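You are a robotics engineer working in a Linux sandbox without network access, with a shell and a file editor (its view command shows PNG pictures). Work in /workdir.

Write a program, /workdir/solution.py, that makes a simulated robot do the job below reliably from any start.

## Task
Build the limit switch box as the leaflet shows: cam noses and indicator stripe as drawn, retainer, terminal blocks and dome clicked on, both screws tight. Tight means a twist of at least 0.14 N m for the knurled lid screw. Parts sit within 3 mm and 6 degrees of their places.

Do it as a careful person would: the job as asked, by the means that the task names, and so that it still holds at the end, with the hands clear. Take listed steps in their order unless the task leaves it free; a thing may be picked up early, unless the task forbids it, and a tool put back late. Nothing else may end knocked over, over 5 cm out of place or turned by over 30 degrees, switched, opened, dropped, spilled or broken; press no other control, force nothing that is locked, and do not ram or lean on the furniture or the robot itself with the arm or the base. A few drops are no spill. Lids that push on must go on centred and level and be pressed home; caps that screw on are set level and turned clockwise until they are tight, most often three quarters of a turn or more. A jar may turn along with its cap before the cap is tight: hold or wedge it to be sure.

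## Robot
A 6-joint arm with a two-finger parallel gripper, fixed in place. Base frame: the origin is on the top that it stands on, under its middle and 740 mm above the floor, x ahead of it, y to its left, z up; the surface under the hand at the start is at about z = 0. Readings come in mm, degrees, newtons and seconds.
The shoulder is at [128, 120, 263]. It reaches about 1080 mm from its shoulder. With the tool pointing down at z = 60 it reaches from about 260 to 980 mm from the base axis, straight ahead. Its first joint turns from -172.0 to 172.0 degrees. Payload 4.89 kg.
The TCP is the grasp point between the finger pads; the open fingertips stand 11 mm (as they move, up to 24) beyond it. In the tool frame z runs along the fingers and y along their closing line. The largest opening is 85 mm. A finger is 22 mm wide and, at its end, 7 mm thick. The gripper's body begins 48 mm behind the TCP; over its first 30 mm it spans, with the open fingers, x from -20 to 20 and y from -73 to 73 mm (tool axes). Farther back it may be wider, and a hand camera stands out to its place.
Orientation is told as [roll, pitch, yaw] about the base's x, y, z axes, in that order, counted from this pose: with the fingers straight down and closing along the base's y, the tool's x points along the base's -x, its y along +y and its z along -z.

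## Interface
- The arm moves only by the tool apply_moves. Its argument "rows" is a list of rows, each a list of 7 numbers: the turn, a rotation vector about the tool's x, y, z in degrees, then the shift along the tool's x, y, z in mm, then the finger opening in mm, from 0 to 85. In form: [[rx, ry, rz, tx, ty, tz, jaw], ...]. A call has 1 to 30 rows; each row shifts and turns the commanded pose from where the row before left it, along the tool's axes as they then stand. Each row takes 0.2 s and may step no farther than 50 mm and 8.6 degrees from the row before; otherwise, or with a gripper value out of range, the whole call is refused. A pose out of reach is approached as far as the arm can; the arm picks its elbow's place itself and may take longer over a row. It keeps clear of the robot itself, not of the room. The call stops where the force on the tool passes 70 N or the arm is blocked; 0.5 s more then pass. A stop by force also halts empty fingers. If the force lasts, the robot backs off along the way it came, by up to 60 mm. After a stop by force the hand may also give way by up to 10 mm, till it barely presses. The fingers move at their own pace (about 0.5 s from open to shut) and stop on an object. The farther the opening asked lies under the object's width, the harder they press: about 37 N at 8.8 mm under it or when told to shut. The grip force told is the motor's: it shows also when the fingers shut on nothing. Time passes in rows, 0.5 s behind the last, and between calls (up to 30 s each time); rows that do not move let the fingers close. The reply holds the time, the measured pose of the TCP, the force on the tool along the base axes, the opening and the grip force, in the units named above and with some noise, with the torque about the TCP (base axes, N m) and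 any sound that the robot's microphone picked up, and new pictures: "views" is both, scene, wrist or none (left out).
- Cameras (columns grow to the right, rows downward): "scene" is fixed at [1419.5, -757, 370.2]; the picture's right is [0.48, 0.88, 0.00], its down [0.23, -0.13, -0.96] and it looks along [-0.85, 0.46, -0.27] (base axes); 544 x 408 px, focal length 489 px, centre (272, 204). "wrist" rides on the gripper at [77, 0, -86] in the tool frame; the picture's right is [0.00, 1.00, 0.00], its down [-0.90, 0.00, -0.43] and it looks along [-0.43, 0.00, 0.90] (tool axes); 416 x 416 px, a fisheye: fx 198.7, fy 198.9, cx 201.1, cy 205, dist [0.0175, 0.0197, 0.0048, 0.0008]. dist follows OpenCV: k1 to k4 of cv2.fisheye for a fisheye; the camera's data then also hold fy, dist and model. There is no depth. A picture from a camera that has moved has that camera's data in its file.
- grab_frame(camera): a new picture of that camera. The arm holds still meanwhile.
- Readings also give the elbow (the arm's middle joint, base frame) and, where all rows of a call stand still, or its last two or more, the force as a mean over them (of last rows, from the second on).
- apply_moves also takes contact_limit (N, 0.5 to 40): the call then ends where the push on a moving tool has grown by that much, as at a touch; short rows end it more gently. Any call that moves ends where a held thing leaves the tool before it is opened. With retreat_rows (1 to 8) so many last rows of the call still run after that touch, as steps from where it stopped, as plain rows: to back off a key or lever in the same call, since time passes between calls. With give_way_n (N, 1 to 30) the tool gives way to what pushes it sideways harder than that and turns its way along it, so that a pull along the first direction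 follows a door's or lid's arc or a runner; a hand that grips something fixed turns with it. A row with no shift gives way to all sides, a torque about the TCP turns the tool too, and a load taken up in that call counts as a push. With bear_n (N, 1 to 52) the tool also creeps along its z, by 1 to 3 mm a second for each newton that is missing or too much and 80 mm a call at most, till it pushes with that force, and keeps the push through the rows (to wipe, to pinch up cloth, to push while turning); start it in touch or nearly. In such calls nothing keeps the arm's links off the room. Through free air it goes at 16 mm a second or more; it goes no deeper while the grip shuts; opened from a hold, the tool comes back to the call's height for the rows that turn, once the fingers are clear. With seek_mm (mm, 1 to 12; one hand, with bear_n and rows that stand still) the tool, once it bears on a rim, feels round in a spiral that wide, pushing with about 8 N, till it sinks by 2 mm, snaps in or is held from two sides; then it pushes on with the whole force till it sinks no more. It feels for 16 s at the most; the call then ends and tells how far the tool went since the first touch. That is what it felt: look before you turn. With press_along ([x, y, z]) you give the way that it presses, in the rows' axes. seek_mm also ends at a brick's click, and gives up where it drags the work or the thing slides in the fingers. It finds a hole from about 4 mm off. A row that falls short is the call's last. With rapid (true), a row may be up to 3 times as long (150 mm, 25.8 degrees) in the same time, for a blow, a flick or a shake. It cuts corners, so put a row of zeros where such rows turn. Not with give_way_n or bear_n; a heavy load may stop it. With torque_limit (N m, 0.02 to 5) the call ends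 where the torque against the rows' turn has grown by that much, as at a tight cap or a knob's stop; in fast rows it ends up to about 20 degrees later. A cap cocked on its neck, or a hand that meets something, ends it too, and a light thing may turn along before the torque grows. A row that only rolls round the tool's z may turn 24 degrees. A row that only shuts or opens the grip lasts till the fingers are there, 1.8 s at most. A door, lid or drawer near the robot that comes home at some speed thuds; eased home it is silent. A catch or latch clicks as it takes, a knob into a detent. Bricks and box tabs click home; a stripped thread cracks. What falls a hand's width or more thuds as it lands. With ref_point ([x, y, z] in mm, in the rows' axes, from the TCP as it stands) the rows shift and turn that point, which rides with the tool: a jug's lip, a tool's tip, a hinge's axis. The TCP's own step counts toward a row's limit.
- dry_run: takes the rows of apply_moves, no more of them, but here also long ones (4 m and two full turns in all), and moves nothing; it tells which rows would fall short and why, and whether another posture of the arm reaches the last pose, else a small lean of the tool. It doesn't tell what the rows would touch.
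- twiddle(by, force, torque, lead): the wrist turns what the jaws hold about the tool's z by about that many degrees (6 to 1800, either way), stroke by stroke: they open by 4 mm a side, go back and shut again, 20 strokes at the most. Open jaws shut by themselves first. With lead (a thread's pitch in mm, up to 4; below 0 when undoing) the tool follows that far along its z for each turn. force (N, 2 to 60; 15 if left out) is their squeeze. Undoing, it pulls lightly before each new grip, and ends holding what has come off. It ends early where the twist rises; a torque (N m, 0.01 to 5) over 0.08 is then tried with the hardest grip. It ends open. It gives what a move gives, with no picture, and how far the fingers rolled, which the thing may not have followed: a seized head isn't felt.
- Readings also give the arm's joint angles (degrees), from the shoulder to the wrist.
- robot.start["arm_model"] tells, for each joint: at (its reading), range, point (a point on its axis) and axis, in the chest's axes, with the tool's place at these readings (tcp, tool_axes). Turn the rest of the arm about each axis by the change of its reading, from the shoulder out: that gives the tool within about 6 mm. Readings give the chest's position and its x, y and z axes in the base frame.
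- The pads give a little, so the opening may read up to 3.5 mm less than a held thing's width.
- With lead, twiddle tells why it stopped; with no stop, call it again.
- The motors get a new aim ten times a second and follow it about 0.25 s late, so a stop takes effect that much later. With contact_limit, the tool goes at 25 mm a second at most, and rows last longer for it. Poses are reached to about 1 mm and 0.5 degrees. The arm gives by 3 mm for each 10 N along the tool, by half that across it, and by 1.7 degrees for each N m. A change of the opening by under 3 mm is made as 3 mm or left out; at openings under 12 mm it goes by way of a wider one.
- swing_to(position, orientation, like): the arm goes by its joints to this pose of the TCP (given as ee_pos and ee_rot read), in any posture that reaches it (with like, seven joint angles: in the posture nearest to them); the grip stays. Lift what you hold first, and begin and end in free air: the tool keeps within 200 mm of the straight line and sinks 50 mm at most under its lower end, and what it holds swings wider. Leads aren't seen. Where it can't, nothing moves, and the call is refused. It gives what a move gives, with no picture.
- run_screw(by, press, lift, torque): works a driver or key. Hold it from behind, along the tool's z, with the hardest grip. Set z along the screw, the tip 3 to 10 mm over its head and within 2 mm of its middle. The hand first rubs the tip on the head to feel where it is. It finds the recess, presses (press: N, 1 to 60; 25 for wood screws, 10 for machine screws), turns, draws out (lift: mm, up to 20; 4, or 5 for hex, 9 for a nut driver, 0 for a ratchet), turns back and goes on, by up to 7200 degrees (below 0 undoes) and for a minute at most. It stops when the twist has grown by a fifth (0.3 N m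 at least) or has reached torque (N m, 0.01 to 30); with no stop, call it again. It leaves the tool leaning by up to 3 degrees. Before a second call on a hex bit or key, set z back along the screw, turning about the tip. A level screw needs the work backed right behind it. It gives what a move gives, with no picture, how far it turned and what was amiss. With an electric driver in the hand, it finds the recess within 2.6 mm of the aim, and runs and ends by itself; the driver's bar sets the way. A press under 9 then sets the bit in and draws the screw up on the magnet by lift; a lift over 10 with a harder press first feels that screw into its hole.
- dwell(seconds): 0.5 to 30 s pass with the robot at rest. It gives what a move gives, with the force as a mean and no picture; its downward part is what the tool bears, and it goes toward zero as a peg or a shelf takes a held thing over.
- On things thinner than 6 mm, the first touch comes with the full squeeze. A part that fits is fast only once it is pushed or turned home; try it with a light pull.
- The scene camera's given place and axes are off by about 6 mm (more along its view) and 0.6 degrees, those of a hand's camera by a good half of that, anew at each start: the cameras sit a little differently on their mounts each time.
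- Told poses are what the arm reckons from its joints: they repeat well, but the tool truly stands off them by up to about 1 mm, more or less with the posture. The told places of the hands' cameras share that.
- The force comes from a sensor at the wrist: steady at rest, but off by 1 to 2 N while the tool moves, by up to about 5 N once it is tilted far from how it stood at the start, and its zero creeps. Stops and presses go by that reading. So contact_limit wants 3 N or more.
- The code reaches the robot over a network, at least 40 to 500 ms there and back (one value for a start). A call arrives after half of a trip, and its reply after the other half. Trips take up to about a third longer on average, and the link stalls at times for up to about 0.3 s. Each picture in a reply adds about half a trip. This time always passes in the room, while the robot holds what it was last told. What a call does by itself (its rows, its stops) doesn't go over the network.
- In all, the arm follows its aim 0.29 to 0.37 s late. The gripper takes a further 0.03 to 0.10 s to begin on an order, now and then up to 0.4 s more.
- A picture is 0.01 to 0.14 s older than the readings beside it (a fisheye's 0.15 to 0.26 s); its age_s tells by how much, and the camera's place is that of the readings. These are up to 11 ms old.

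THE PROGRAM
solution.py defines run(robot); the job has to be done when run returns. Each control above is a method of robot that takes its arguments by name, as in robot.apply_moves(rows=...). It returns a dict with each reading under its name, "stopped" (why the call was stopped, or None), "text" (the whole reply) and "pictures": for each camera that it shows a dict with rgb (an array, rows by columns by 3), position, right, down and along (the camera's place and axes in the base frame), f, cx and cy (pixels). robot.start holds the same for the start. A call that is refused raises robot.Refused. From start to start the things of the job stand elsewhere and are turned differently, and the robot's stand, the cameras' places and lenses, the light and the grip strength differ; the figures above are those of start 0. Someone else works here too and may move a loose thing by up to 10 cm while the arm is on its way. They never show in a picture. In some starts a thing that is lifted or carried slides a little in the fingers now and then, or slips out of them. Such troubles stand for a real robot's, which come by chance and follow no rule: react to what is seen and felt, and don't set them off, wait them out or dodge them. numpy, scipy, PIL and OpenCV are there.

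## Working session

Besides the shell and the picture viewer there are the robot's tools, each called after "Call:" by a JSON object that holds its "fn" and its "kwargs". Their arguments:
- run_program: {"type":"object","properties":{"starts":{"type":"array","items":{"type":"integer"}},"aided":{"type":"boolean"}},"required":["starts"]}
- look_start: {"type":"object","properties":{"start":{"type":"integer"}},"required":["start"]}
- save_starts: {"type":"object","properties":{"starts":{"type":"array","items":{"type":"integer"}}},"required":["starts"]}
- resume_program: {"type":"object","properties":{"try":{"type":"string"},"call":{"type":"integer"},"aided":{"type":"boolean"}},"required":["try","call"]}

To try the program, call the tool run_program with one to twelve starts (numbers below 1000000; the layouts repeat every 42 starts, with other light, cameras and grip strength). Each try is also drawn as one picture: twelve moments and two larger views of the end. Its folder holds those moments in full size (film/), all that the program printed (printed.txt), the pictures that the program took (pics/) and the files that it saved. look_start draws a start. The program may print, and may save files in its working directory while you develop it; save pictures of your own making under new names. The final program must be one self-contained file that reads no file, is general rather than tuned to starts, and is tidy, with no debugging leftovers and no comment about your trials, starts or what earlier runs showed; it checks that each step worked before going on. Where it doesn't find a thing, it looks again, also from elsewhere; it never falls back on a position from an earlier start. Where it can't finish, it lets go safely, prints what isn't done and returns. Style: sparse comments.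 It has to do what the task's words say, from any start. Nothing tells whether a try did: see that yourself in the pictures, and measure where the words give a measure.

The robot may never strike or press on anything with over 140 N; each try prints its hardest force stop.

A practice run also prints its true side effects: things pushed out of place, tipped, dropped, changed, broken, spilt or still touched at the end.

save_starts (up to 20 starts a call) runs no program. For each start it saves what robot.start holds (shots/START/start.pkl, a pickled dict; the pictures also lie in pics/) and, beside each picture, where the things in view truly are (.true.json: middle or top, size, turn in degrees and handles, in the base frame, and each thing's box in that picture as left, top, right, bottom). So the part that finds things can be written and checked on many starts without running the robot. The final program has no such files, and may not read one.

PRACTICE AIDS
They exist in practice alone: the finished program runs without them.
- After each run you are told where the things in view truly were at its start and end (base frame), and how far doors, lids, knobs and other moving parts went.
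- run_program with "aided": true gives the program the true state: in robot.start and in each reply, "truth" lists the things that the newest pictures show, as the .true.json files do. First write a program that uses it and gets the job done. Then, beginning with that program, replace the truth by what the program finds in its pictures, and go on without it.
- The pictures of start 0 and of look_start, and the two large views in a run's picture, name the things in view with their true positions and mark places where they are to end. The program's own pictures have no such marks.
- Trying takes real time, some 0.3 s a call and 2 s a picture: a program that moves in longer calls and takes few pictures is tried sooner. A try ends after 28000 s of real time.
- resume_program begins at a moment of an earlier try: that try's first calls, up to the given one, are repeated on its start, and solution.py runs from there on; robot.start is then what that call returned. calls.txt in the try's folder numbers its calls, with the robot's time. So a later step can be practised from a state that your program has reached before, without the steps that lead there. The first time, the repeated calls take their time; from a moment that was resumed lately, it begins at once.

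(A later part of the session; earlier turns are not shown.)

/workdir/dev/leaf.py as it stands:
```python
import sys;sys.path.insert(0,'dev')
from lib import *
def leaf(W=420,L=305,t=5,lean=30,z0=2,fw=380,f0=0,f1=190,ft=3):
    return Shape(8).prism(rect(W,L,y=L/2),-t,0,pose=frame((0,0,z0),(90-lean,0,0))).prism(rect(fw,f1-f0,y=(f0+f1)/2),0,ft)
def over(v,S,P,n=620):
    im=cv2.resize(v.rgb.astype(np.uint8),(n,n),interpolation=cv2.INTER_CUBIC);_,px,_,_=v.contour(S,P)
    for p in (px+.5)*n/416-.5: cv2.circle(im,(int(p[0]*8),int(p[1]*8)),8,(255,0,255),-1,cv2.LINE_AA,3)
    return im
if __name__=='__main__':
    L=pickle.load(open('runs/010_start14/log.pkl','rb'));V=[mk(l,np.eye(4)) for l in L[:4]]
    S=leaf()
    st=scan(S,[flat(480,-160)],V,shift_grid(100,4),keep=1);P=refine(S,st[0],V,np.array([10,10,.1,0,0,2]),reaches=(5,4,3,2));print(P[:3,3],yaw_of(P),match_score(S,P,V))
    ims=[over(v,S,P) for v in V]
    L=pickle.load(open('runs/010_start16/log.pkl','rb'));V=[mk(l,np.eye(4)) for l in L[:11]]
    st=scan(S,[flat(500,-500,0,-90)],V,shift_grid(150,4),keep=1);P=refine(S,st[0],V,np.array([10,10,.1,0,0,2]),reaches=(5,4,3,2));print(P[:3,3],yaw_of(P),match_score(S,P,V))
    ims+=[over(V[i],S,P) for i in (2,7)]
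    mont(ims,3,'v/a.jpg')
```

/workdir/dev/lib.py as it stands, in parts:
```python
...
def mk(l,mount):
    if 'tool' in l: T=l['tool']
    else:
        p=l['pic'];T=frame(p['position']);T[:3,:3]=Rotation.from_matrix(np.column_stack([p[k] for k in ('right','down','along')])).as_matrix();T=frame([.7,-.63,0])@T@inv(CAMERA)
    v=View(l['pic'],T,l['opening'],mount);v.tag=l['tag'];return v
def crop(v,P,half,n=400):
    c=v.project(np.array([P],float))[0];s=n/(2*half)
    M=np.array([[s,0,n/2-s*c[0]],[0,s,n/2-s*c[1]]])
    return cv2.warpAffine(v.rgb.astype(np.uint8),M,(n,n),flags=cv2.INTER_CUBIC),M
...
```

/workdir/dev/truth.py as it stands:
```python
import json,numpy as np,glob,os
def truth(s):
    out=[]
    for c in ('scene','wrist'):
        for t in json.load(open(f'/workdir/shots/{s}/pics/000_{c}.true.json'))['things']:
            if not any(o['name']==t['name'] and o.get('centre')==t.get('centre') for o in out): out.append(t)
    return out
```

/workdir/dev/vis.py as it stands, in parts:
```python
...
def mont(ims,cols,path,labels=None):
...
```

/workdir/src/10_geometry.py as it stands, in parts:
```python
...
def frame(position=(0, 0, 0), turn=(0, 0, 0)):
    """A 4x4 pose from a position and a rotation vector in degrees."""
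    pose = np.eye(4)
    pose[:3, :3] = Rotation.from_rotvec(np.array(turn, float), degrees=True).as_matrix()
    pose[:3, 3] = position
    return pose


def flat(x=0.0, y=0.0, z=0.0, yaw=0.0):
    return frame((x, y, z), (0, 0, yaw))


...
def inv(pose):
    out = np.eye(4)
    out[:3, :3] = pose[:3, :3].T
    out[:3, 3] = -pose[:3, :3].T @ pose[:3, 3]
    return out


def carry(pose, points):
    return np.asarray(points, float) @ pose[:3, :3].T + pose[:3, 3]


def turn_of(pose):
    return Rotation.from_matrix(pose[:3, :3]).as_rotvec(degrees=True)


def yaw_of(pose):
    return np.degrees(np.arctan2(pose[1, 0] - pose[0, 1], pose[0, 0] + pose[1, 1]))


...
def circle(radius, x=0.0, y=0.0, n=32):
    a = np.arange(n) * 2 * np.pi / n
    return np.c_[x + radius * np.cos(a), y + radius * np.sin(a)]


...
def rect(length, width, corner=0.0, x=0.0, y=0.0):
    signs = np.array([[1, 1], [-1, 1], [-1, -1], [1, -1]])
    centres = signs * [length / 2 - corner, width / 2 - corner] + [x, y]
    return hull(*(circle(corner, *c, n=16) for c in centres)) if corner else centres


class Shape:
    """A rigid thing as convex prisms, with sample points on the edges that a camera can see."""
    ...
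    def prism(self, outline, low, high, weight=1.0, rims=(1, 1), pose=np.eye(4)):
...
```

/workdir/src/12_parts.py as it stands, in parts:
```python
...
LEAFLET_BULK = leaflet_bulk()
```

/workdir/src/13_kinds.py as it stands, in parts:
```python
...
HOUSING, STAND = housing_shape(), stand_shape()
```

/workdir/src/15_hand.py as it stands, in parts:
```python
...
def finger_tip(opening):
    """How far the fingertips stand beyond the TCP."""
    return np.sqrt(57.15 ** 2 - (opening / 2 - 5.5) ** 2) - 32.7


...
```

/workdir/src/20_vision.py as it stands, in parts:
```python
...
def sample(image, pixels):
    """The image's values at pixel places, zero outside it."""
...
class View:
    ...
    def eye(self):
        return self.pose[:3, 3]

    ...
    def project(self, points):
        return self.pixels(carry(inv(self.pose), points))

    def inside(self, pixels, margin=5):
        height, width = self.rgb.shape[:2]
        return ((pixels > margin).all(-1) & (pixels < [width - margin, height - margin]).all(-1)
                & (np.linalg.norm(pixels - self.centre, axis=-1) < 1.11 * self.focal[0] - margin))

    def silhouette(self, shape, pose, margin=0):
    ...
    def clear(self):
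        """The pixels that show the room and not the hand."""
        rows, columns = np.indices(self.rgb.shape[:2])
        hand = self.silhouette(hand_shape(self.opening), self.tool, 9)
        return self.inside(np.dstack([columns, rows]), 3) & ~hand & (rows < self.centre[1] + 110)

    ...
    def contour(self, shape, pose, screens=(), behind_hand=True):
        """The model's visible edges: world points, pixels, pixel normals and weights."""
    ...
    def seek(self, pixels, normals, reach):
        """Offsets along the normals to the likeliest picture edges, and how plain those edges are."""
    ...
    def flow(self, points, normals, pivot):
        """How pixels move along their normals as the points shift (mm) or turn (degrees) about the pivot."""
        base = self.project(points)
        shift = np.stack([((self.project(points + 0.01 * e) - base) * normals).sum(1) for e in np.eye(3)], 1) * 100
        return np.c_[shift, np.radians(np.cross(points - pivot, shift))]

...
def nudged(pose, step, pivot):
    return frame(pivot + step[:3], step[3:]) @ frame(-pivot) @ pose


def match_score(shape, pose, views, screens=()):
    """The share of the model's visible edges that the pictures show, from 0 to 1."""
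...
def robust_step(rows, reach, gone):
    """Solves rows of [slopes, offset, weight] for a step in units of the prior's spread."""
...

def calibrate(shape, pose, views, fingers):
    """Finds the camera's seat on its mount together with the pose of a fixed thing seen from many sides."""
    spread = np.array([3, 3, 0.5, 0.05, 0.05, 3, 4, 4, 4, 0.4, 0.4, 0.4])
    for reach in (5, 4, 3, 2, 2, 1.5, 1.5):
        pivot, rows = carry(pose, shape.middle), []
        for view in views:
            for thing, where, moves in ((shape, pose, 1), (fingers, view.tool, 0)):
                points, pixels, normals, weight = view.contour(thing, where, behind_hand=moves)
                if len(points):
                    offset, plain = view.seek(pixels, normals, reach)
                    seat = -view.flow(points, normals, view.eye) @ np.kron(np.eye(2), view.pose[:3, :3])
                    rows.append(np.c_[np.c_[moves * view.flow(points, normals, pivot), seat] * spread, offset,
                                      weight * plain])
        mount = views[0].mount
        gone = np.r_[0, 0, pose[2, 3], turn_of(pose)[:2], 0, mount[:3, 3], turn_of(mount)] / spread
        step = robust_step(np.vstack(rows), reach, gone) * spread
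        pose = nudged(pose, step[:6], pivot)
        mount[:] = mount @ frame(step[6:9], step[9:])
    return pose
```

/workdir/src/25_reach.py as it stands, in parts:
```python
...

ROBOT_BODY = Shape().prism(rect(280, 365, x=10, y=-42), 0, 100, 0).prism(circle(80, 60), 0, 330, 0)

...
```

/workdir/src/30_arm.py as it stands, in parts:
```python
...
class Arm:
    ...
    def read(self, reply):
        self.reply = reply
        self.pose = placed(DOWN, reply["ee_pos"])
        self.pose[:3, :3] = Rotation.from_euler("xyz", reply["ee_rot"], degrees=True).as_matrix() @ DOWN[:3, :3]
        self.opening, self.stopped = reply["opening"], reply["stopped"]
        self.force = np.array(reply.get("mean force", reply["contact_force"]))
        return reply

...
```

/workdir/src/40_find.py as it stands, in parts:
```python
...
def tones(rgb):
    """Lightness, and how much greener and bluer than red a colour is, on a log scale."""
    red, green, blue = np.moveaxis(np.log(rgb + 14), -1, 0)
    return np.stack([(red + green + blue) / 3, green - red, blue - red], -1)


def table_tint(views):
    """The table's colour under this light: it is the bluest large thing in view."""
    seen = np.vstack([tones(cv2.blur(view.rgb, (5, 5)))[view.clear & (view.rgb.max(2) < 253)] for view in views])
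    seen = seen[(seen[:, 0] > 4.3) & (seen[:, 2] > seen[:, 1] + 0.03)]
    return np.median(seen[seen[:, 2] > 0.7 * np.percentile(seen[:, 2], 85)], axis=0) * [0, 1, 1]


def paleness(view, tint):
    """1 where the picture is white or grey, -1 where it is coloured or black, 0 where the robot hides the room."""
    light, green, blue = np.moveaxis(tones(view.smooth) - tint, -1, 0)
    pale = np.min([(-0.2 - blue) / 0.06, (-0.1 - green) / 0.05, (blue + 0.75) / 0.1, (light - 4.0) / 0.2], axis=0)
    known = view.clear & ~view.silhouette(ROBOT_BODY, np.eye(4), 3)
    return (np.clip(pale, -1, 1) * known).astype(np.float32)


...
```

View /workdir/v/a.jpg

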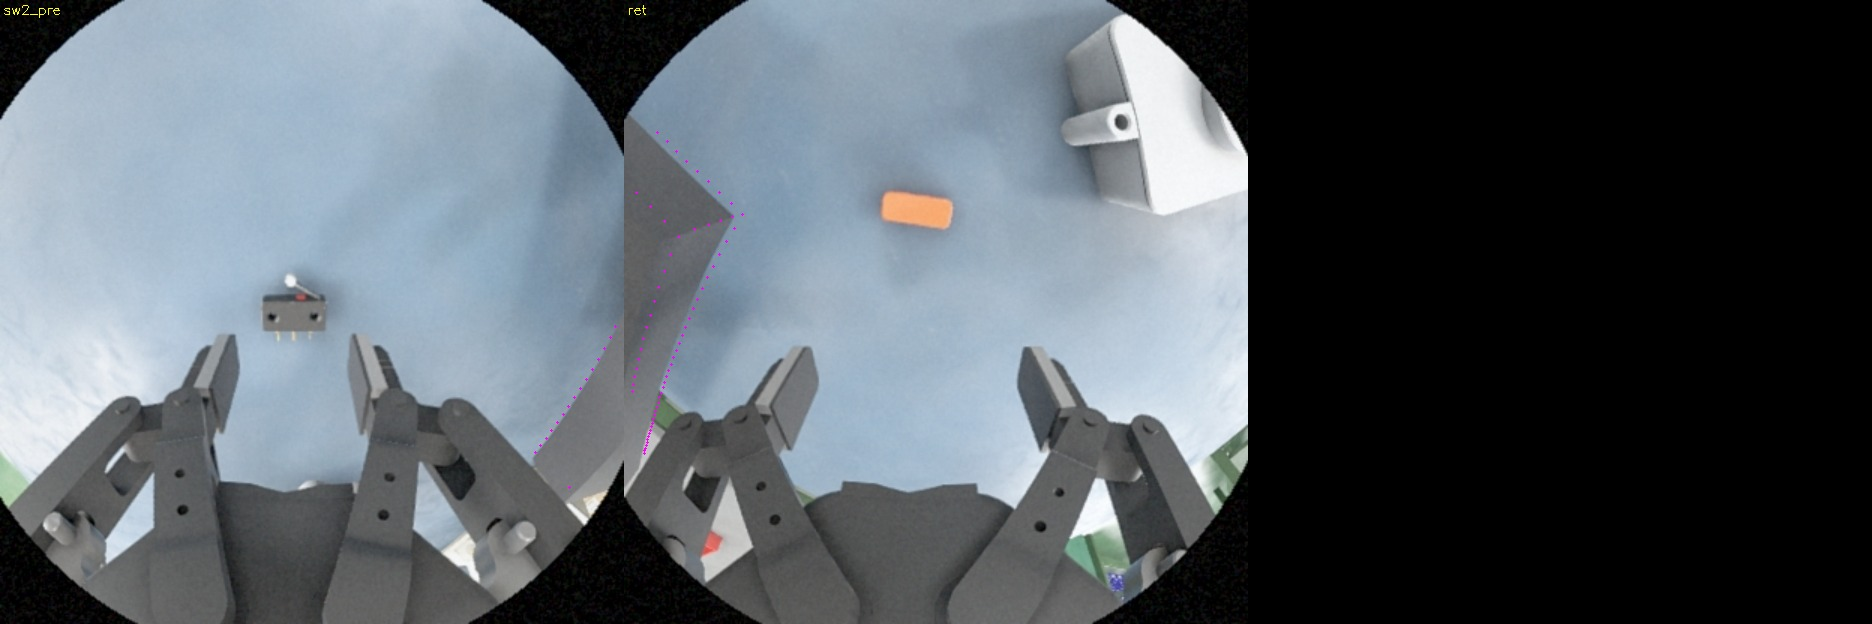

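```bash
cd /workdir; cat > /tmp/t.py <<'E'
exec(open('/workdir/dev/lib.py').read())
from scipy.optimize import least_squares as ls
L=pickle.load(open('runs/012_start6/log.pkl','rb'));V=[mk(l,l['mount']) for l in L];v=V[-1]
for px,zs in (((73.3,144),(60,65,70,75)),((32.7,158.7),(90,95,100,105))):
  for z in zs: print(z,ls(lambda p:v.project(np.array([[*p,z]]))[0]-px,[150,-220]).x)
v=[v for v in V if v.tag=='sw2_pre'][0]
for px in ((617/1.5,327/1.5),(535/1.5,458/1.5)):
  for z in (60,65,70,75): print(z,ls(lambda p:v.project(np.array([[*p,z]]))[0]-px,[100,-220]).x)
E
python3 /tmp/t.py
```

```text
60 [ 146.34 -213.22]
65 [ 149.24 -215.43]
70 [ 152.14 -217.64]
75 [ 155.04 -219.85]
90 [ 144.52 -212.22]
95 [ 148.87 -215.5 ]
100 [ 153.21 -218.78]
105 [ 157.56 -222.05]
60 [  63.3  -199.54]
65 [  61.31 -209.16]
70 [  59.31 -218.78]
75 [  57.31 -228.4 ]
60 [ 164.49 -195.49]
65 [ 156.73 -205.34]
70 [ 148.97 -215.19]
75 [ 141.21 -225.04]
```

```bash
cd /workdir; sed -i 's/rect(280, 365, x=10, y=-42), 0, 100, 0/rect(280, 356, x=13, y=-41), 0, 100, 0/' src/25_reach.py; cat dev/t_leaf.py dev/e3.py; cat > /tmp/t.py <<'E'
exec(open('/workdir/dev/lib.py').read())
from truth import truth
LF=pickle.load(open('dev/leaflets.pkl','rb'))
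for s in range(42):
    st=pickle.load(open(f'shots/{s}/start.pkl','rb'));T=truth(s);names=[t['name'] for t in T]
    sh=[t for t in T if t['name']=='cam shaft'];lf=[t for t in T if 'leaflet' in t['name']]
    print(s,st['ee_pos'],st['ee_rot'][2],len(T),(LF[s][0][:2,3].round(),round(yaw_of(LF[s][0])),round(LF[s][1],2)) if s in LF else None,[(t.get('centre'),t.get('yaw')) for t in lf],[(t['centre'][:2],t['yaw']) for t in sh])
E
python3 /tmp/t.py
```

```text
import sys;sys.path.insert(0,'dev')
from lib import *
from truth import truth
from leaf import over
ims=[];lab=[];out={}
for s in range(42):
    d=pickle.load(open(f'shots/{s}/start.pkl','rb'));v=View(d['pictures']['wrist'],pointing_down(d['ee_pos']),85,np.eye(4))
    t=time.time();tint=table_tint([v]);P,sc=find_leaflet([v],tint)
    sh=[t for t in truth(s) if t['name']=='cam shaft'][0];H=flat(*sh['centre'][:2],0,sh['yaw'])@flat(-165,-115);r=inv(H)@P
    c=carry(P@BOARD,[(-210,305,0),(210,305,0)]);print(s,tint[1:],r[:2,3].round(),round(yaw_of(r),1),round(sc,2),int(np.linalg.norm(c-SHOULDER,axis=1).min()),round(time.time()-t,1),end='\n' if s%2 else ' | ')
    ims.append(over(v,LEAFLET,P,270));lab.append(s);out[s]=(P,sc)
mont(ims,7,'v/a.jpg',lab);pickle.dump(out,open('dev/leaflets.pkl','wb'))
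def run(robot):
  try:
    a=Arm(robot)
    sh=[t for t in robot.start['truth'] if t['name']=='cam shaft'][0];H=flat(*sh['centre'][:2],0,sh['yaw'])@flat(-165,-115)
    a.move(placed(a.aim,[*a.aim[:2,3],max(315,a.aim[2,3])]))
    for b,r in [(b,470) for b in (40,5,-30,-65,-95)]+[(b,830) for b in (-85,-60,-35,-10,15,40)]:
        a.reach(*sweep(a.aim,pointing_down(around_base(b,r,315),b))[3::3]);a.look('survey')
        if a.stopped: show(a)
    y0=yaw_of(H);b=bearing_of(H[:3,3])-15
    yaws=sorted(b+wrap(y0+k*90-b) for k in range(4));yaws=np.clip(yaws,b-160,b+160)
    first=True
    for y,lean,z in [(y,0,95) for y in yaws]+[(b+wrap(y0+90-b),-22,110),(b+wrap(y0+90-b),25,110)]:
        T=pointing_down([*H[:2,3],z],y,lean)@frame([-35,0,0])
        if first: a.move(*sweep(a.aim,placed(T,[*T[:2,3],315]))[3::3]);a.move(T)
        first=False
        a.reach(*sweep(a.aim,T)[3::3]);a.look('calib')
        if a.stopped: show(a)
  finally: save()
0 [494.5, -91.6, 320.2] 0.0 16 (array([549., -83.]), -3, np.float64(0.74)) [] [([715.0, -205.0], 0.0)]
1 [619.6, 87.1, 352.8] 0.0 16 (array([ 395., -140.]), 2, np.float64(0.56)) [] [([665.0, -255.0], 0.0)]
2 [620.7, 168.0, 353.0] 0.0 16 (array([ 410., -123.]), -8, np.float64(0.58)) [] [([715.0, -205.0], 0.0)]
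3 [393.5, -333.8, 269.3] 0.0 16 (array([592., -26.]), 43, np.float64(0.15)) [] [([665.0, -205.0], 0.0)]
4 [474.4, -214.0, 337.0] 0.1 16 (array([ 488., -143.]), -1, np.float64(0.75)) [] [([665.0, -255.0], 0.0)]
5 [420.7, -364.9, 337.3] 0.1 16 (array([596., -90.]), -2, np.float64(0.78)) [] [([715.0, -205.0], 0.0)]
6 [518.6, -111.3, 341.4] 0.0 16 (array([475., -92.]), -2, np.float64(0.74)) [] [([715.0, -205.0], 0.0)]
7 [621.4, 122.2, 353.2] 0.1 16 (array([ 541., -142.]), -5, np.float64(0.43)) [] [([665.0, -255.0], 0.0)]
8 [224.2, -495.2, 359.8] 0.0 16 (array([370.,  20.]), -95, np.float64(0.17)) [] [([615.0, -205.0], 0.0)]
9 [549.5, 316.3, 361.2] 0.0 16 (array([495., 307.]), 50, np.float64(0.7)) [] [([615.0, 255.0], 45.0)]
10 [452.8, -89.9, 363.2] 0.0 16 (array([394., 278.]), 45, np.float64(0.86)) [] [([650.0, 361.0], 45.0)]
11 [581.8, 40.9, 299.0] 0.1 16 (array([451., -90.]), -3, np.float64(0.66)) [] [([565.0, -205.0], 0.0)]
12 [419.8, -100.7, 313.3] 0.0 16 (array([ 468., -136.]), 0, np.float64(0.76)) [] [([665.0, -255.0], 0.0)]
13 [413.0, -453.2, 311.6] 0.1 16 (array([ 487., -701.]), 135, np.float64(0.36)) [] [([785.0, -226.0], -45.0)]
14 [593.9, -119.8, 334.2] 0.0 16 (array([ 472., -178.]), -1, np.float64(0.72)) [] [([715.0, -155.0], 0.0)]
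15 [512.4, 72.0, 369.8] -0.1 16 (array([ 544., -128.]), 4, np.float64(0.56)) [] [([665.0, -255.0], 0.0)]
16 [276.6, -483.9, 311.5] 0.1 16 (array([ 525., -441.]), -99, np.float64(0.88)) [] [([445.0, -665.0], -90.0)]
17 [430.1, -66.1, 304.3] 0.0 16 (array([ 467., -182.]), 4, np.float64(0.7)) [] [([715.0, -255.0], 0.0)]
18 [423.7, -286.3, 367.1] 0.0 16 (array([542., -84.]), 1, np.float64(0.71)) [] [([715.0, -205.0], 0.0)]
19 [467.2, -68.6, 341.1] 0.0 16 (array([589., -67.]), 2, np.float64(0.75)) [] [([715.0, -205.0], 0.0)]
20 [619.8, 97.3, 353.0] 0.0 16 (array([426., -89.]), -4, np.float64(0.58)) [] [([665.0, -205.0], 0.0)]
21 [392.5, 357.2, 356.6] 0.0 16 (array([308., 286.]), 44, np.float64(0.78)) [] [([544.0, 325.0], 45.0)]
22 [418.9, 175.7, 337.1] -0.1 16 (array([499., 193.]), 40, np.float64(0.7)) [] [([580.0, 219.0], 45.0)]
23 [620.8, 154.2, 352.6] 0.0 16 (array([467., -69.]), -11, np.float64(0.47)) [] [([665.0, -155.0], 0.0)]
24 [586.8, 240.1, 310.0] -0.1 16 (array([810., -68.]), -46, np.float64(0.69)) [] [([785.0, -226.0], -45.0)]
25 [473.0, 82.7, 285.5] 0.0 16 (array([734.,  95.]), 122, np.float64(0.14)) [] [([785.0, -155.0], -45.0)]
26 [644.4, 56.4, 269.0] 0.0 16 (array([ 581., -156.]), 0, np.float64(0.49)) [] [([715.0, -255.0], 0.0)]
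27 [575.6, -113.9, 334.2] 0.0 16 (array([ 559., -143.]), 0, np.float64(0.71)) [] [([665.0, -255.0], 0.0)]
28 [236.6, -542.7, 341.8] 0.0 16 (array([ 227., -750.]), 180, np.float64(0.44)) [] [([715.0, -205.0], 0.0)]
29 [618.1, 69.4, 353.1] 0.0 16 (array([ 474., -125.]), 5, np.float64(0.49)) [] [([615.0, -255.0], 0.0)]
30 [607.5, 7.4, 352.8] 0.0 16 (array([ 404., -137.]), -4, np.float64(0.59)) [] [([565.0, -255.0], 0.0)]
31 [470.6, -298.8, 302.0] 0.0 16 (array([567., -53.]), 2, np.float64(0.91)) [] [([715.0, -155.0], 0.0)]
32 [456.2, -325.7, 317.0] 0.0 16 (array([ 451., -132.]), -7, np.float64(0.83)) [] [([665.0, -255.0], 0.0)]
33 [474.3, -33.1, 342.1] -0.1 16 (array([ 582., -105.]), 4, np.float64(0.7)) [] [([715.0, -205.0], 0.0)]
34 [618.1, 70.8, 353.1] 0.0 16 (array([ 376., -145.]), 7, np.float64(0.67)) [] [([665.0, -255.0], 0.0)]
35 [466.5, -95.7, 303.9] 0.0 16 (array([ 486., -111.]), 0, np.float64(0.76)) [] [([615.0, -255.0], 0.0)]
36 [579.1, -153.2, 373.1] 0.0 16 (array([434., -95.]), -1, np.float64(0.75)) [] [([715.0, -205.0], 0.0)]
37 [427.8, -98.9, 328.6] 0.0 16 (array([ 610., -140.]), -3, np.float64(0.77)) [] [([715.0, -255.0], 0.0)]
38 [560.3, 38.3, 290.0] 0.0 16 (array([674.,  42.]), -37, np.float64(0.82)) [] [([785.0, -226.0], -45.0)]
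39 [273.6, -568.2, 293.6] -0.1 16 (array([ 262., -797.]), -180, np.float64(0.46)) [] [([665.0, -255.0], 0.0)]
40 [609.3, 28.1, 313.2] 0.1 16 (array([ 533., -138.]), -2, np.float64(0.57)) [] [([715.0, -255.0], 0.0)]
41 [164.5, -593.5, 311.7] 0.0 16 (array([ 264., -106.]), -110, np.float64(0.11)) [] [([615.0, -255.0], 0.0)]
```

```bash
cd /workdir; cat > /tmp/t.py <<'E'
exec(open('/workdir/dev/lib.py').read())
from truth import truth
LF=pickle.load(open('dev/leaflets.pkl','rb'))
CELL=2.5
GROUND=np.dstack([*np.meshgrid(np.arange(-100,1200,CELL),np.arange(-1100,900,CELL)),np.full((800,520),6.)])
def sight(view,points):
    d=view.eye-points;dist=np.linalg.norm(d,axis=-1)
    return (d[...,2]/dist)**2*(400/dist)**2*(d[...,2]/dist>0.55)
ims=[]
for s in (14,16):
    L=pickle.load(open(f'runs/010_start{s}/log.pkl','rb'));V=[mk(l,np.eye(4)) for l in L if l['tag']=='survey']
    tint=table_tint(V);t0=time.time()
    W=np.zeros(GROUND.shape[:2],np.float32);C=np.zeros(GROUND.shape,np.float32);S=W.copy();P=W.copy()
    for v in V:
        px=v.project(GROUND);known=v.clear&~v.silhouette(ROBOT_BODY,np.eye(4),4)&~v.silhouette(LEAFLET_BULK,LF[s][0],4)
        w=(sample(known.astype(np.float32),px)>.99)*sight(v,GROUND)
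        bg=cv2.medianBlur(v.rgb.astype(np.uint8),35).astype(np.float32)
        d=tones(v.smooth)-tones(bg)
        st=np.clip(np.linalg.norm(d*[2.5,6,6],axis=2),0,1).astype(np.float32)
        W+=w;C+=w[...,None]*sample(d.astype(np.float32),px);S+=w*sample(st,px);P+=w*sample(paleness(v,tint),px)
    print(time.time()-t0)
    W+=1e-3;C/=W[...,None];S/=W;P/=W
    sl=(slice(40,500),slice(0,500))
    rgb=np.dstack([C[...,0]-(C[...,1]+C[...,2])/3]*3)+np.dstack([0*S,C[...,1],C[...,2]])
    ims+=[np.clip(np.exp(rgb+[-.3,-.05,.2])*120,0,255)[sl][::-1],(S*255)[sl][::-1],((P+1)*127)[sl][::-1]]
mont(ims,3,'v/a.jpg')
E
python3 /tmp/t.py
```

```text
0.7959222793579102
0.7851688861846924
```

View /workdir/v/a.jpg

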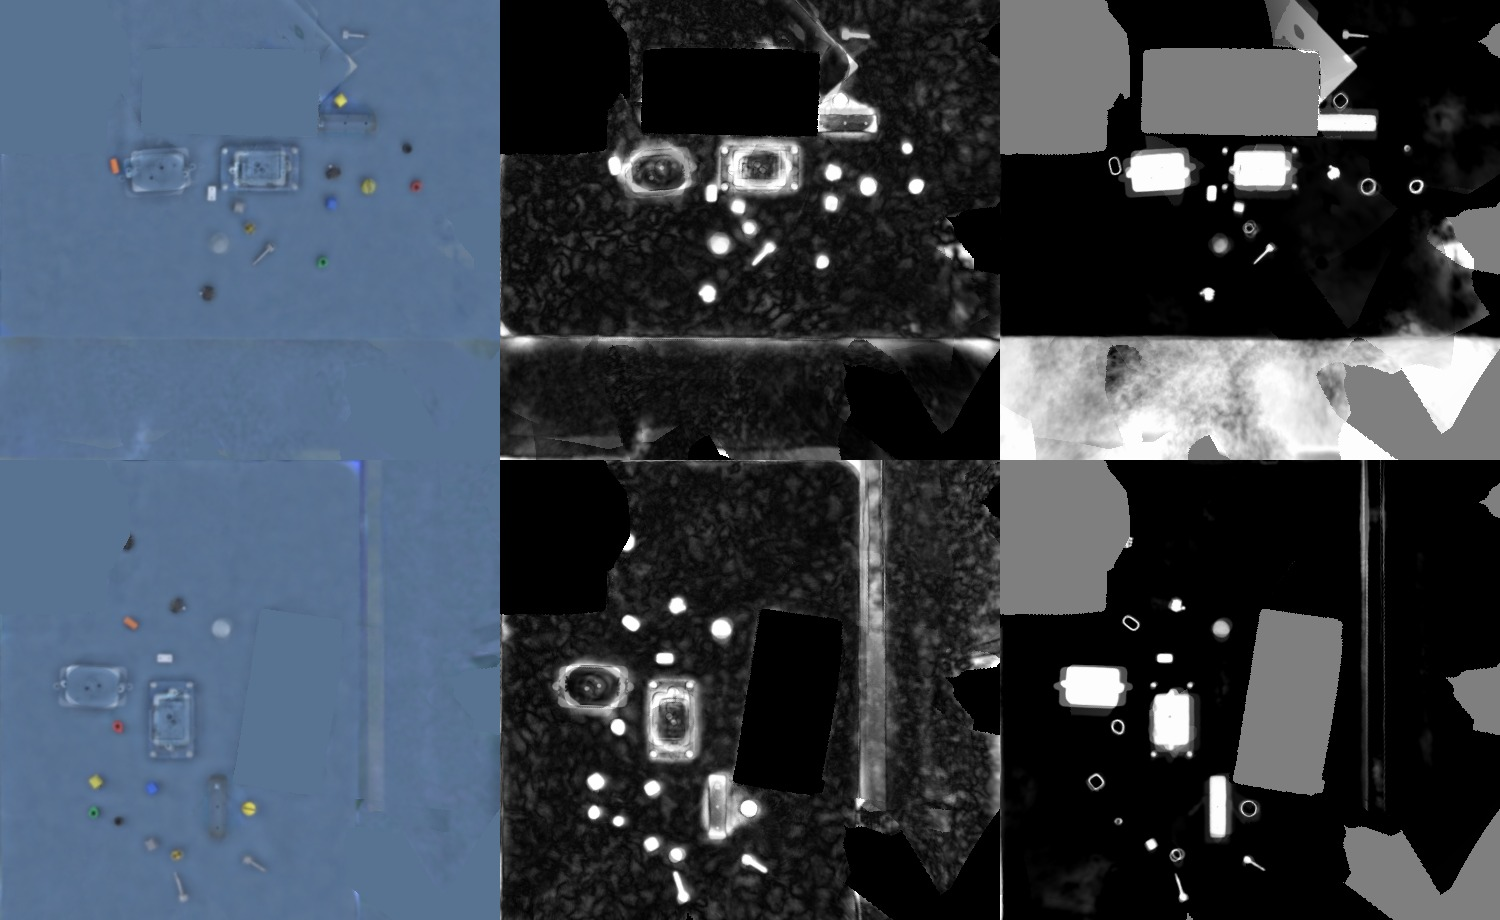

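```bash
cd /workdir; ls runs runs/007_start6 | head -40 | tr '\n' ' '; cat > /tmp/t.py <<'E'
exec(open('/workdir/dev/lib.py').read())
M=frame([4.25,4.0,2.7],[-.15,-.15,.14])
V=[]
for r in ('007_start6','009_start6','011_start6'):
    V+=[mk(l,M) for l in pickle.load(open(f'runs/{r}/log.pkl','rb'))]
print([v.tag for v in V])
ims=[];lab=[]
for name,P in dict(grey=(782,-406,8),blue=(685,-307,8),yellow=(932,-302,8),screw=(827,-260,6),drum=(915,-131,8),dome=(499,-433,13)).items():
    P=np.array(P,float);ok=[v for v in V if (lambda p:v.inside(p)[0] and v.clear[int(p[0,1]),int(p[0,0])])(v.project(P[None]))]
    ok.sort(key=lambda v:np.linalg.norm(v.eye-P))
    for v in ok[:3]:
        d=np.linalg.norm(v.eye-P);ims.append(crop(v,P,(45 if name=='screw' else 30)*200/d,260)[0]);lab.append(f'{name} {d:.0f}')
mont(ims,6,'v/a.jpg',lab)
E
python3 /tmp/t.py
```

```text
runs: 002_start1 005_start0 006_start0 007_start6 008_start6 009_start6 010_start14 010_start16 011_start6 012_start6 013_start6 014_start6 015_start6  runs/007_start6: calls.txt film film.png log.pkl log_cal.npy pics printed.txt solution.py Traceback (most recent call last):
  File "/tmp/t.py", line 5, in <module>
    V+=[mk(l,M) for l in pickle.load(open(f'runs/{r}/log.pkl','rb'))]
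        ~~^^^^^
  File "<string>", line 9, in mk
  File "/workdir/src/20_vision.py", line 24, in __init__
    self.focal = np.array([picture["f"], picture["fy"]])
                                         ~~~~~~~^^^^^^
KeyError: 'fy'
```

View /workdir/v/a.jpg

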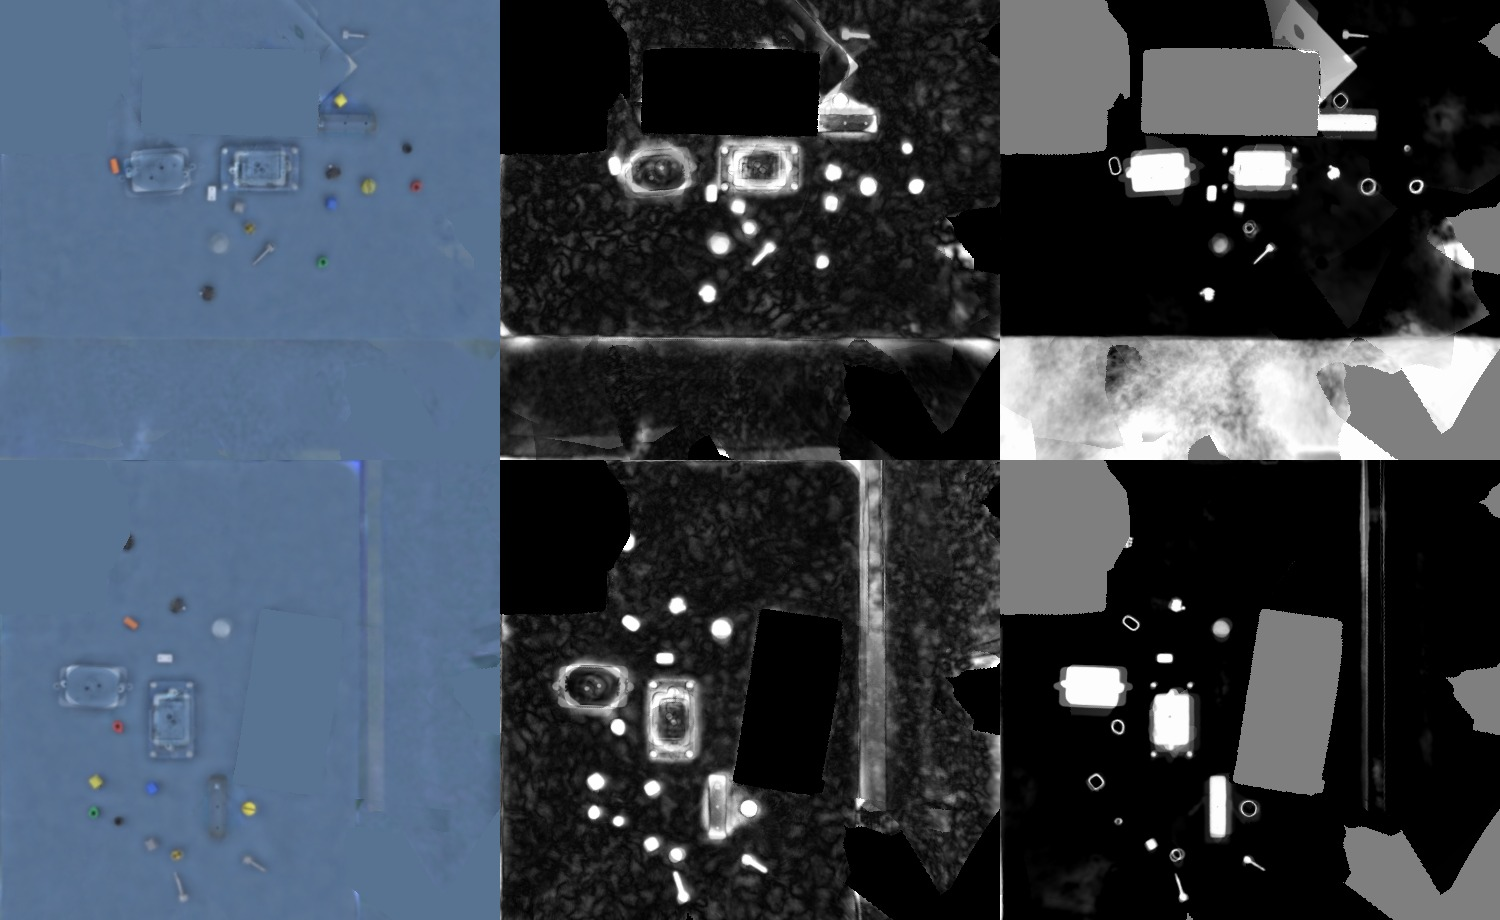

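```bash
cd /workdir; sed -i "s/'rb'))\]$/'rb')) if 'fy' in l['pic']]/; s/^print(\[v.tag.*$//" /tmp/t.py; python3 /tmp/t.py && echo done
```

```text
done
```

View /workdir/v/a.jpg

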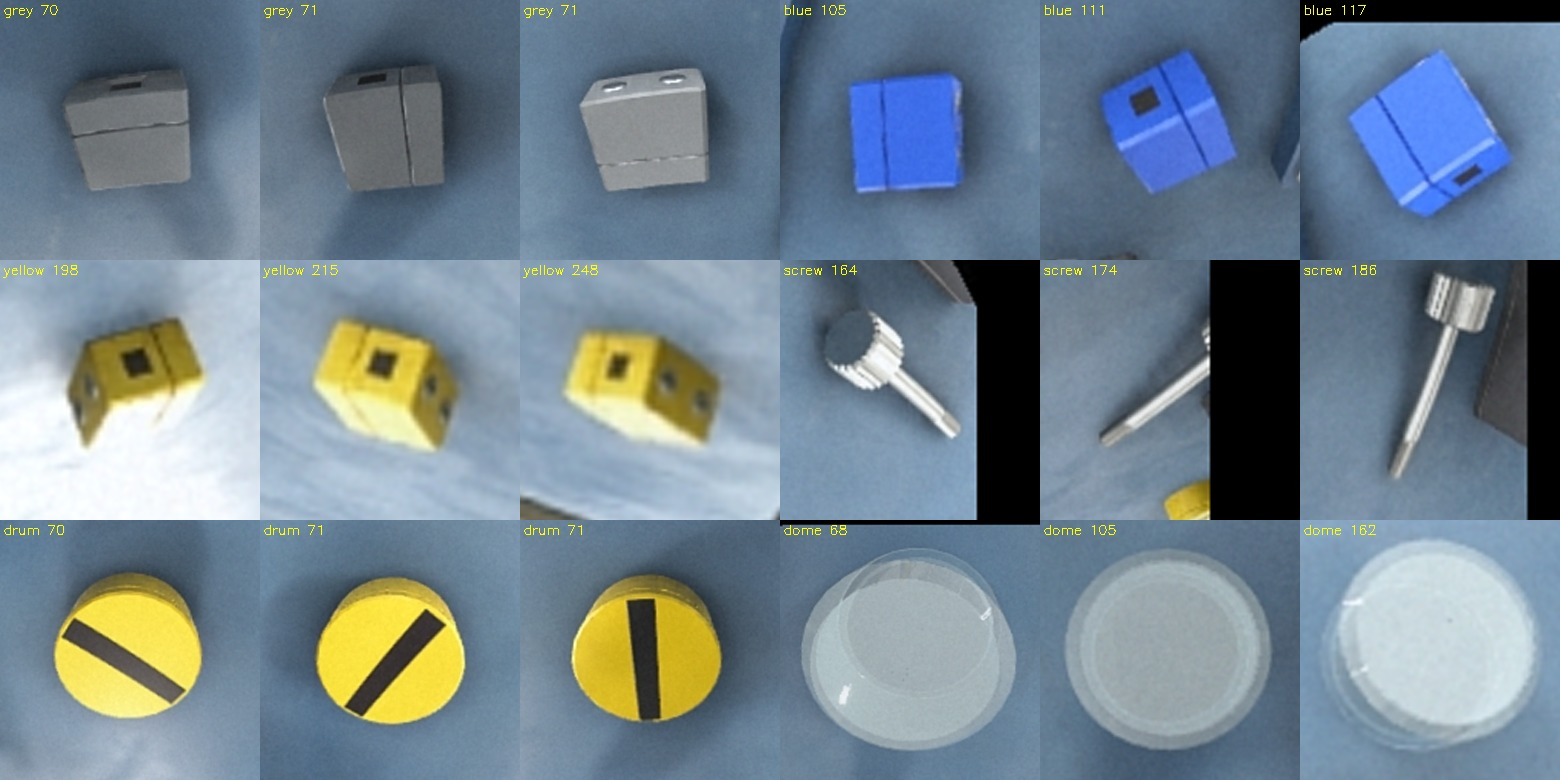

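```bash
cd /workdir; cat dev/e2.py | cut -c1-260 | tail -32; grep -v '^ ' runs/009_start6/printed.txt | sed -E 's/ r=\[[^]]*\]//; s/ T=\[[^]]*\]//' | cut -c1-170 | head -44
```

```text
    T=tool(yaw,[0,0,0]);c=carry(guess,shape.middle);T=placed(T,np.array([c[0],c[1],h])-T[:3,:3]@(CAMERA_AT-[25,0,0]))
    hop(a,T);v=a.look(tag);pose,s=locate(shape,[guess],[v],7,**k);print('see',tag,pose[:3,3].round(2),round(yaw_of(pose),1),round(s,2));return pose
def pick(a,shape,pose,yaw,width,tipz,tag):
    """yaw: tool yaw in part frame"""
    G=pose@tool(yaw,[0,0,tipz+finger_tip(width)]);G[2,3]=tipz+finger_tip(width)
    a.jaw=width+12;hop(a,raised(G,30));a.move(G,speed=60,settle=2);show(a,'at grasp')
    a.grip(0);show(a,'closed');v=a.look(tag+'_closed');held=inv(a.pose)@placed(pose,[*pose[:2,3],0]);print('  held0',held[:3,3].round(2),round(yaw_of(held@DOWN),1))
    a.move(raised(a.aim,35),settle=3);show(a,'lifted');return inhand(a,shape,held,tag+'_lifted')
def inhand(a,shape,held,tag):
    v=a.look(tag);p=refine(shape,a.pose@held,[v],np.array([2,2,.1,.1,.1,3]),axes=a.pose[:3,:3]);h=inv(a.pose)@p
    p2=refine(shape,p,[v],np.array([3,2,3,.1,5,3]),axes=a.pose[:3,:3]);h2=inv(a.pose)@p2
    print('  held ',h[:3,3].round(2),round(yaw_of(h@DOWN),1),round(match_score(shape,p,[v]),2),' free',h2[:3,3].round(2),turn_of(h2@inv(h)).round(1));return h
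def put(a,shape,held,seat,entry,tag,press=0,width=0):
    T=seat@inv(held);hop(a,raised(T,entry+5),max(150,T[2,3]+entry+15));held=inhand(a,shape,held,tag+'_hover');T=seat@inv(held)
    a.move(raised(T,entry+3),settle=2);show(a,'hover');print('  err',(a.pose[:3,3]-T[:3,3]).round(2),turn_of(a.pose@inv(T)).round(2))
    for k in range(8):
        ok=a.move(raised(T,-3),speed=15,contact_limit=6+3*k);show(a,f'down {a.pose[2,3]-T[2,3]:.1f}')
        if ok or a.pose[2,3]-T[2,3]<1.5: break
    a.send([STILL]*10,bear_n=press or 8);show(a,f'bear {a.pose[2,3]-T[2,3]:.1f}');a.lose_aim(False)
    a.look(tag+'_seated');a.grip(a.opening+6);show(a,'open');a.move(raised(a.aim,entry+25),speed=100,settle=3);a.look(tag+'_after')
def run(robot):
  try:
    a=Arm(robot);a.mount[:]=frame([4.25,4.0,2.7],[-.15,-.15,.14]);TZ=-.7
    s=bush_shape();p=see(a,s,flat(867,-92,TZ),0,tag='bush');h=pick(a,s,placed(np.eye(4),p[:3,3]),0,21.4,11.5,'bush');put(a,s,h,H@flat(z=17),12,'bush',20)
    s=shaft_shape();G=tool(0,[714.4,-204.7,80+24]);a.jaw=25;hop(a,G,150);a.look('shaft_pre');a.grip(0);show(a,'closed');a.look('shaft_closed')
    h=inv(a.pose)@flat(714.4,-204.7,4);a.move(raised(a.aim,50),speed=60,settle=3);show(a,'lifted');h=inhand(a,s,h,'shaft_lifted')
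    T=a.aim.copy();hop(a,tool(0,[450,-520,200]));hop(a,tool(-60,[60,-620,270]));LOG.append(dict(tag='scene',pic=robot.grab_frame(camera='scene')['pictures']['scene'],p=a.pose[:3,3].copy()))
    put(a,s,h,H@flat(z=11),25,'shaft',10)
    s=cam_shape();p=see(a,s,flat(703.9,-424.1,TZ,81.7),-90,tag='red');h=pick(a,s,p,-180,22.8,1.5,'red');put(a,s,h,H@flat(z=35,yaw=180),70,'red')
    s=spacer_shape();p=see(a,s,flat(641,-145,TZ),90,tag='spacer');h=pick(a,s,placed(np.eye(4),p[:3,3]),0,21,1.5,'spacer');put(a,s,h,H@flat(z=44),61,'spacer')
    s=cam_shape();p=see(a,s,flat(728,-371.2,TZ,108),-90,tag='green');h=pick(a,s,p,-180,22.8,1.5,'green');put(a,s,h,H@flat(z=53,yaw=-90),52,'green')
  finally: save()
see bush [ 8.6745e+02 -9.2200e+01 -4.7000e-01] 2.7 0.68
at grasp       t=9.2 p=[867.7, -91.9, 35.5] F=[0.0, -0.1, 0.3] o=34.0 g=0.0 
closed         t=10.7 p=[867.7, -91.8, 35.7] F=[0.1, -0.0, 0.6] o=22.1 g=40.2 
lifted         t=12.2 p=[867.5, -92.7, 70.6] F=[-0.3, -0.2, 0.0] o=22.1 g=39.2 
hover          t=17.4 p=[549.6, -320.2, 67.6] F=[0.2, -0.3, 0.4] o=21.2 g=39.5 
down 5.2       t=19.2 p=[550.1, -320.8, 57.9] F=[0.4, -0.3, -0.2] o=21.2 g=39.5 stopped in row 6: touch
down 5.1       t=20.4 p=[550.0, -320.7, 57.8] F=[0.2, -0.1, 0.6] o=21.2 g=40.0 stopped in row 3: touch
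down 3.5       t=21.9 p=[549.9, -320.7, 56.2] F=[0.2, -0.3, 0.8] o=21.2 g=39.8 stopped in row 3: touch
down 3.5       t=23.3 p=[549.9, -320.7, 56.2] F=[0.2, -0.3, 0.8] o=21.2 g=39.7 stopped in row 3: touch
down 3.5       t=24.6 p=[549.8, -320.6, 56.2] F=[1.9, -0.1, 13.6] o=21.2 g=40.3 
bear -0.3      t=27.2 p=[549.8, -320.5, 52.4] F=[-0.7, 0.7, 17.4] o=21.2 g=39.9 
open           t=29.2 p=[549.8, -320.5, 52.4] F=[-0.6, -0.2, 0.4] o=27.3 g=0.0 
closed         t=35.3 p=[713.1, -204.5, 100.5] F=[-0.3, 0.1, 0.3] o=8.8 g=39.9 
lifted         t=37.7 p=[713.7, -204.5, 150.5] F=[-0.3, -0.3, -0.9] o=8.8 g=40.0 
hover          t=50.6 p=[549.4, -319.8, 134.8] F=[-0.2, -0.4, -0.4] o=8.8 g=39.8 
down 3.2       t=53.4 p=[549.5, -320.2, 110.7] F=[-0.4, -0.4, -0.6] o=8.8 g=39.7 stopped in row 11: touch
down -0.1      t=54.6 p=[549.3, -320.2, 107.4] F=[-1.0, -1.2, 7.8] o=8.8 g=39.5 
bear -0.1      t=57.3 p=[549.2, -320.1, 107.4] F=[-1.2, -0.9, 9.5] o=8.8 g=39.8 
open           t=59.3 p=[549.2, -320.0, 107.4] F=[-0.5, -0.1, 0.6] o=14.7 g=0.1 
see red [ 703.91 -424.16   -0.92] 81.4 0.85
at grasp       t=69.9 p=[704.0, -424.2, 24.4] F=[-0.4, -0.2, 0.1] o=34.9 g=0.1 
closed         t=71.5 p=[704.0, -424.2, 24.5] F=[-0.5, -0.2, 0.6] o=22.9 g=40.1 
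lifted         t=73.0 p=[704.0, -424.0, 59.4] F=[-0.4, -0.2, -0.1] o=22.9 g=40.2 
hover          t=78.8 p=[550.0, -319.5, 132.6] F=[-0.5, -0.4, -0.0] o=22.9 g=40.2 
down 1.1       t=84.8 p=[550.3, -320.0, 60.6] F=[-0.8, -0.1, 0.8] o=22.9 g=40.2 stopped in row 26: touch
bear 1.1       t=87.4 p=[550.4, -320.2, 60.6] F=[-2.4, 1.2, 7.8] o=22.9 g=39.5 
open           t=89.4 p=[550.4, -320.1, 60.5] F=[-0.8, -0.2, 0.3] o=28.3 g=0.1 
see spacer [ 6.4118e+02 -1.4484e+02 -4.8000e-01] 0.9 0.52
at grasp       t=102.2 p=[641.2, -144.6, 25.4] F=[-0.2, -0.2, 0.2] o=33.6 g=0.2 
closed         t=103.7 p=[641.2, -144.6, 25.5] F=[-0.2, -0.2, 0.4] o=22.1 g=39.8 
lifted         t=105.2 p=[640.4, -144.2, 60.2] F=[-0.6, 0.0, -0.4] o=22.1 g=39.6 
hover          t=109.5 p=[550.2, -321.1, 132.8] F=[-0.6, 0.0, 0.2] o=22.1 g=39.7 
down 1.0       t=114.9 p=[550.4, -320.3, 70.5] F=[-0.2, 0.1, 0.8] o=22.1 g=39.9 stopped in row 23: touch
bear 0.9       t=117.5 p=[550.7, -320.6, 70.4] F=[-1.7, 1.2, 7.7] o=22.1 g=40.1 
open           t=119.3 p=[550.7, -320.5, 70.4] F=[-0.3, -0.1, 0.2] o=28.8 g=0.1 
see green [ 728.19 -371.17   -0.75] 109.4 0.79
at grasp       t=130.5 p=[728.4, -370.9, 25.3] F=[-0.5, -0.0, -0.0] o=34.9 g=0.1 
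closed         t=131.9 p=[728.4, -370.9, 25.4] F=[-0.5, 0.1, 0.4] o=22.9 g=39.9 
lifted         t=133.5 p=[728.4, -371.4, 59.8] F=[-0.4, 0.0, -0.0] o=22.9 g=39.7 
hover          t=140.8 p=[549.4, -321.8, 132.7] F=[-0.7, -0.3, 0.2] o=22.9 g=39.7 
down 0.8       t=145.6 p=[549.6, -321.1, 79.2] F=[-0.5, -0.8, 1.5] o=22.9 g=39.5 stopped in row 20: touch
bear 0.7       t=148.2 p=[550.0, -321.4, 79.1] F=[-1.4, 0.4, 7.2] o=22.9 g=40.2 
open           t=150.2 p=[549.9, -321.3, 79.2] F=[-0.6, -0.3, 0.6] o=28.3 g=0.1 
```

```bash
cd /workdir; python3 - <<'E'
p='src/20_vision.py';s=open(p).read()
i=s.index('def calibrate(')
s=s[:i]+'''def calibrate(shape, pose, views):
    """Finds the camera's seat on its mount together with the pose of a fixed thing seen from many sides."""
    spread = np.array([3, 3, 0.3, 0.05, 0.05, 3, 4, 4, 4, 0.4, 0.4, 0.4])
    mount = views[0].mount
    for reach in (8, 6, 4, 3, 2, 2, 1.5, 1.5):
        pivot, rows = carry(pose, shape.middle), []
        for view in views:
            points, pixels, normals, weight = view.contour(shape, pose)
            offset, plain = view.seek(pixels, normals, reach)
            seat = -view.flow(points, normals, view.eye) @ np.kron(np.eye(2), view.pose[:3, :3])
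            rows.append(np.c_[np.c_[view.flow(points, normals, pivot), seat] * spread, offset, weight * plain])
        gone = np.r_[0, 0, pose[2, 3], turn_of(pose @ flat(yaw=-yaw_of(pose)))[:2], 0, mount[:3, 3], turn_of(mount)]
        step = robust_step(np.vstack(rows), reach, gone / spread) * spread
        pose = nudged(pose, step[:6], pivot)
        mount[:] = mount @ frame(step[6:9], step[9:])
    return pose
'''
open(p,'w').write(s)
E
cat > /tmp/t.py <<'E'
exec(open('/workdir/dev/lib.py').read())
from truth import truth
ims=[]
for s in (14,16):
    L=pickle.load(open(f'runs/010_start{s}/log.pkl','rb'));M=np.eye(4);V=[mk(l,M) for l in L if l['tag']=='calib']
    sh=[t for t in truth(s) if t['name']=='cam shaft'][0];H0=flat(*sh['centre'][:2],0,sh['yaw'])@flat(-165,-115)
    for d in ((0,0,0,0),(3,-2,0,2),(-3,2,0,-2)):
        M[:]=np.eye(4);t=time.time();H=calibrate(HOUSING,H0@flat(*d),V)
        print(s,(inv(H0)@H)[:3,3],turn_of(inv(H0)@H),M[:3,3],turn_of(M),[round(match_score(HOUSING,H,[v]),2) for v in V],round(time.time()-t,1))
    v=V[0];y=v.opening/2;tip=finger_tip(v.opening);print(v.opening)
    F=Shape(2.).prism(rect(22,7,y=y+3.5),tip-38,tip).prism(rect(22,7,y=-y-3.5),tip-38,tip)
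    for sd in (1,-1):
        P=carry(v.tool,(0,sd*y,tip-8));im,A=crop(v,P,28,380);_,px,_,_=v.contour(F,v.tool,behind_hand=False)
        im=np.clip((im/255.)**.6*255,0,255).astype(np.uint8)
        for p in px@A[:,:2].T+A[:,2]: cv2.circle(im,(int(p[0]),int(p[1])),1,(255,0,255),-1)
        ims.append(im)
mont(ims,4,'v/a.jpg')
E
python3 /tmp/t.py
```

```text
14 [ 0.24  0.29 -0.39] [ 0.   -0.01  0.02] [2.34 1.74 0.69] [ 0.01  0.19 -0.18] [np.float64(0.8), np.float64(0.85), np.float64(0.84), np.float64(0.81), np.float64(0.77), np.float64(0.78)] 0.8
14 [ 0.24  0.29 -0.39] [ 0.   -0.01  0.02] [2.34 1.74 0.69] [ 0.01  0.19 -0.18] [np.float64(0.8), np.float64(0.85), np.float64(0.84), np.float64(0.8), np.float64(0.77), np.float64(0.78)] 0.7
14 [ 0.24  0.29 -0.39] [ 0.   -0.01  0.02] [2.34 1.74 0.69] [ 0.01  0.19 -0.18] [np.float64(0.8), np.float64(0.85), np.float64(0.84), np.float64(0.8), np.float64(0.77), np.float64(0.78)] 0.7
85.1
16 [-0.29  0.12 -0.9 ] [0.   0.04 0.05] [1.61 2.16 1.27] [0.28 0.04 0.09] [np.float64(0.82), np.float64(0.8), np.float64(0.8), np.float64(0.77), np.float64(0.75), np.float64(0.77)] 0.7
16 [-0.29  0.12 -0.89] [-0.    0.04  0.05] [1.61 2.15 1.27] [0.28 0.04 0.09] [np.float64(0.82), np.float64(0.8), np.float64(0.8), np.float64(0.77), np.float64(0.75), np.float64(0.77)] 0.7
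16 [-0.29  0.12 -0.9 ] [0.   0.04 0.05] [1.61 2.15 1.27] [0.28 0.04 0.09] [np.float64(0.82), np.float64(0.8), np.float64(0.8), np.float64(0.77), np.float64(0.75), np.float64(0.77)] 0.7
85.0
```

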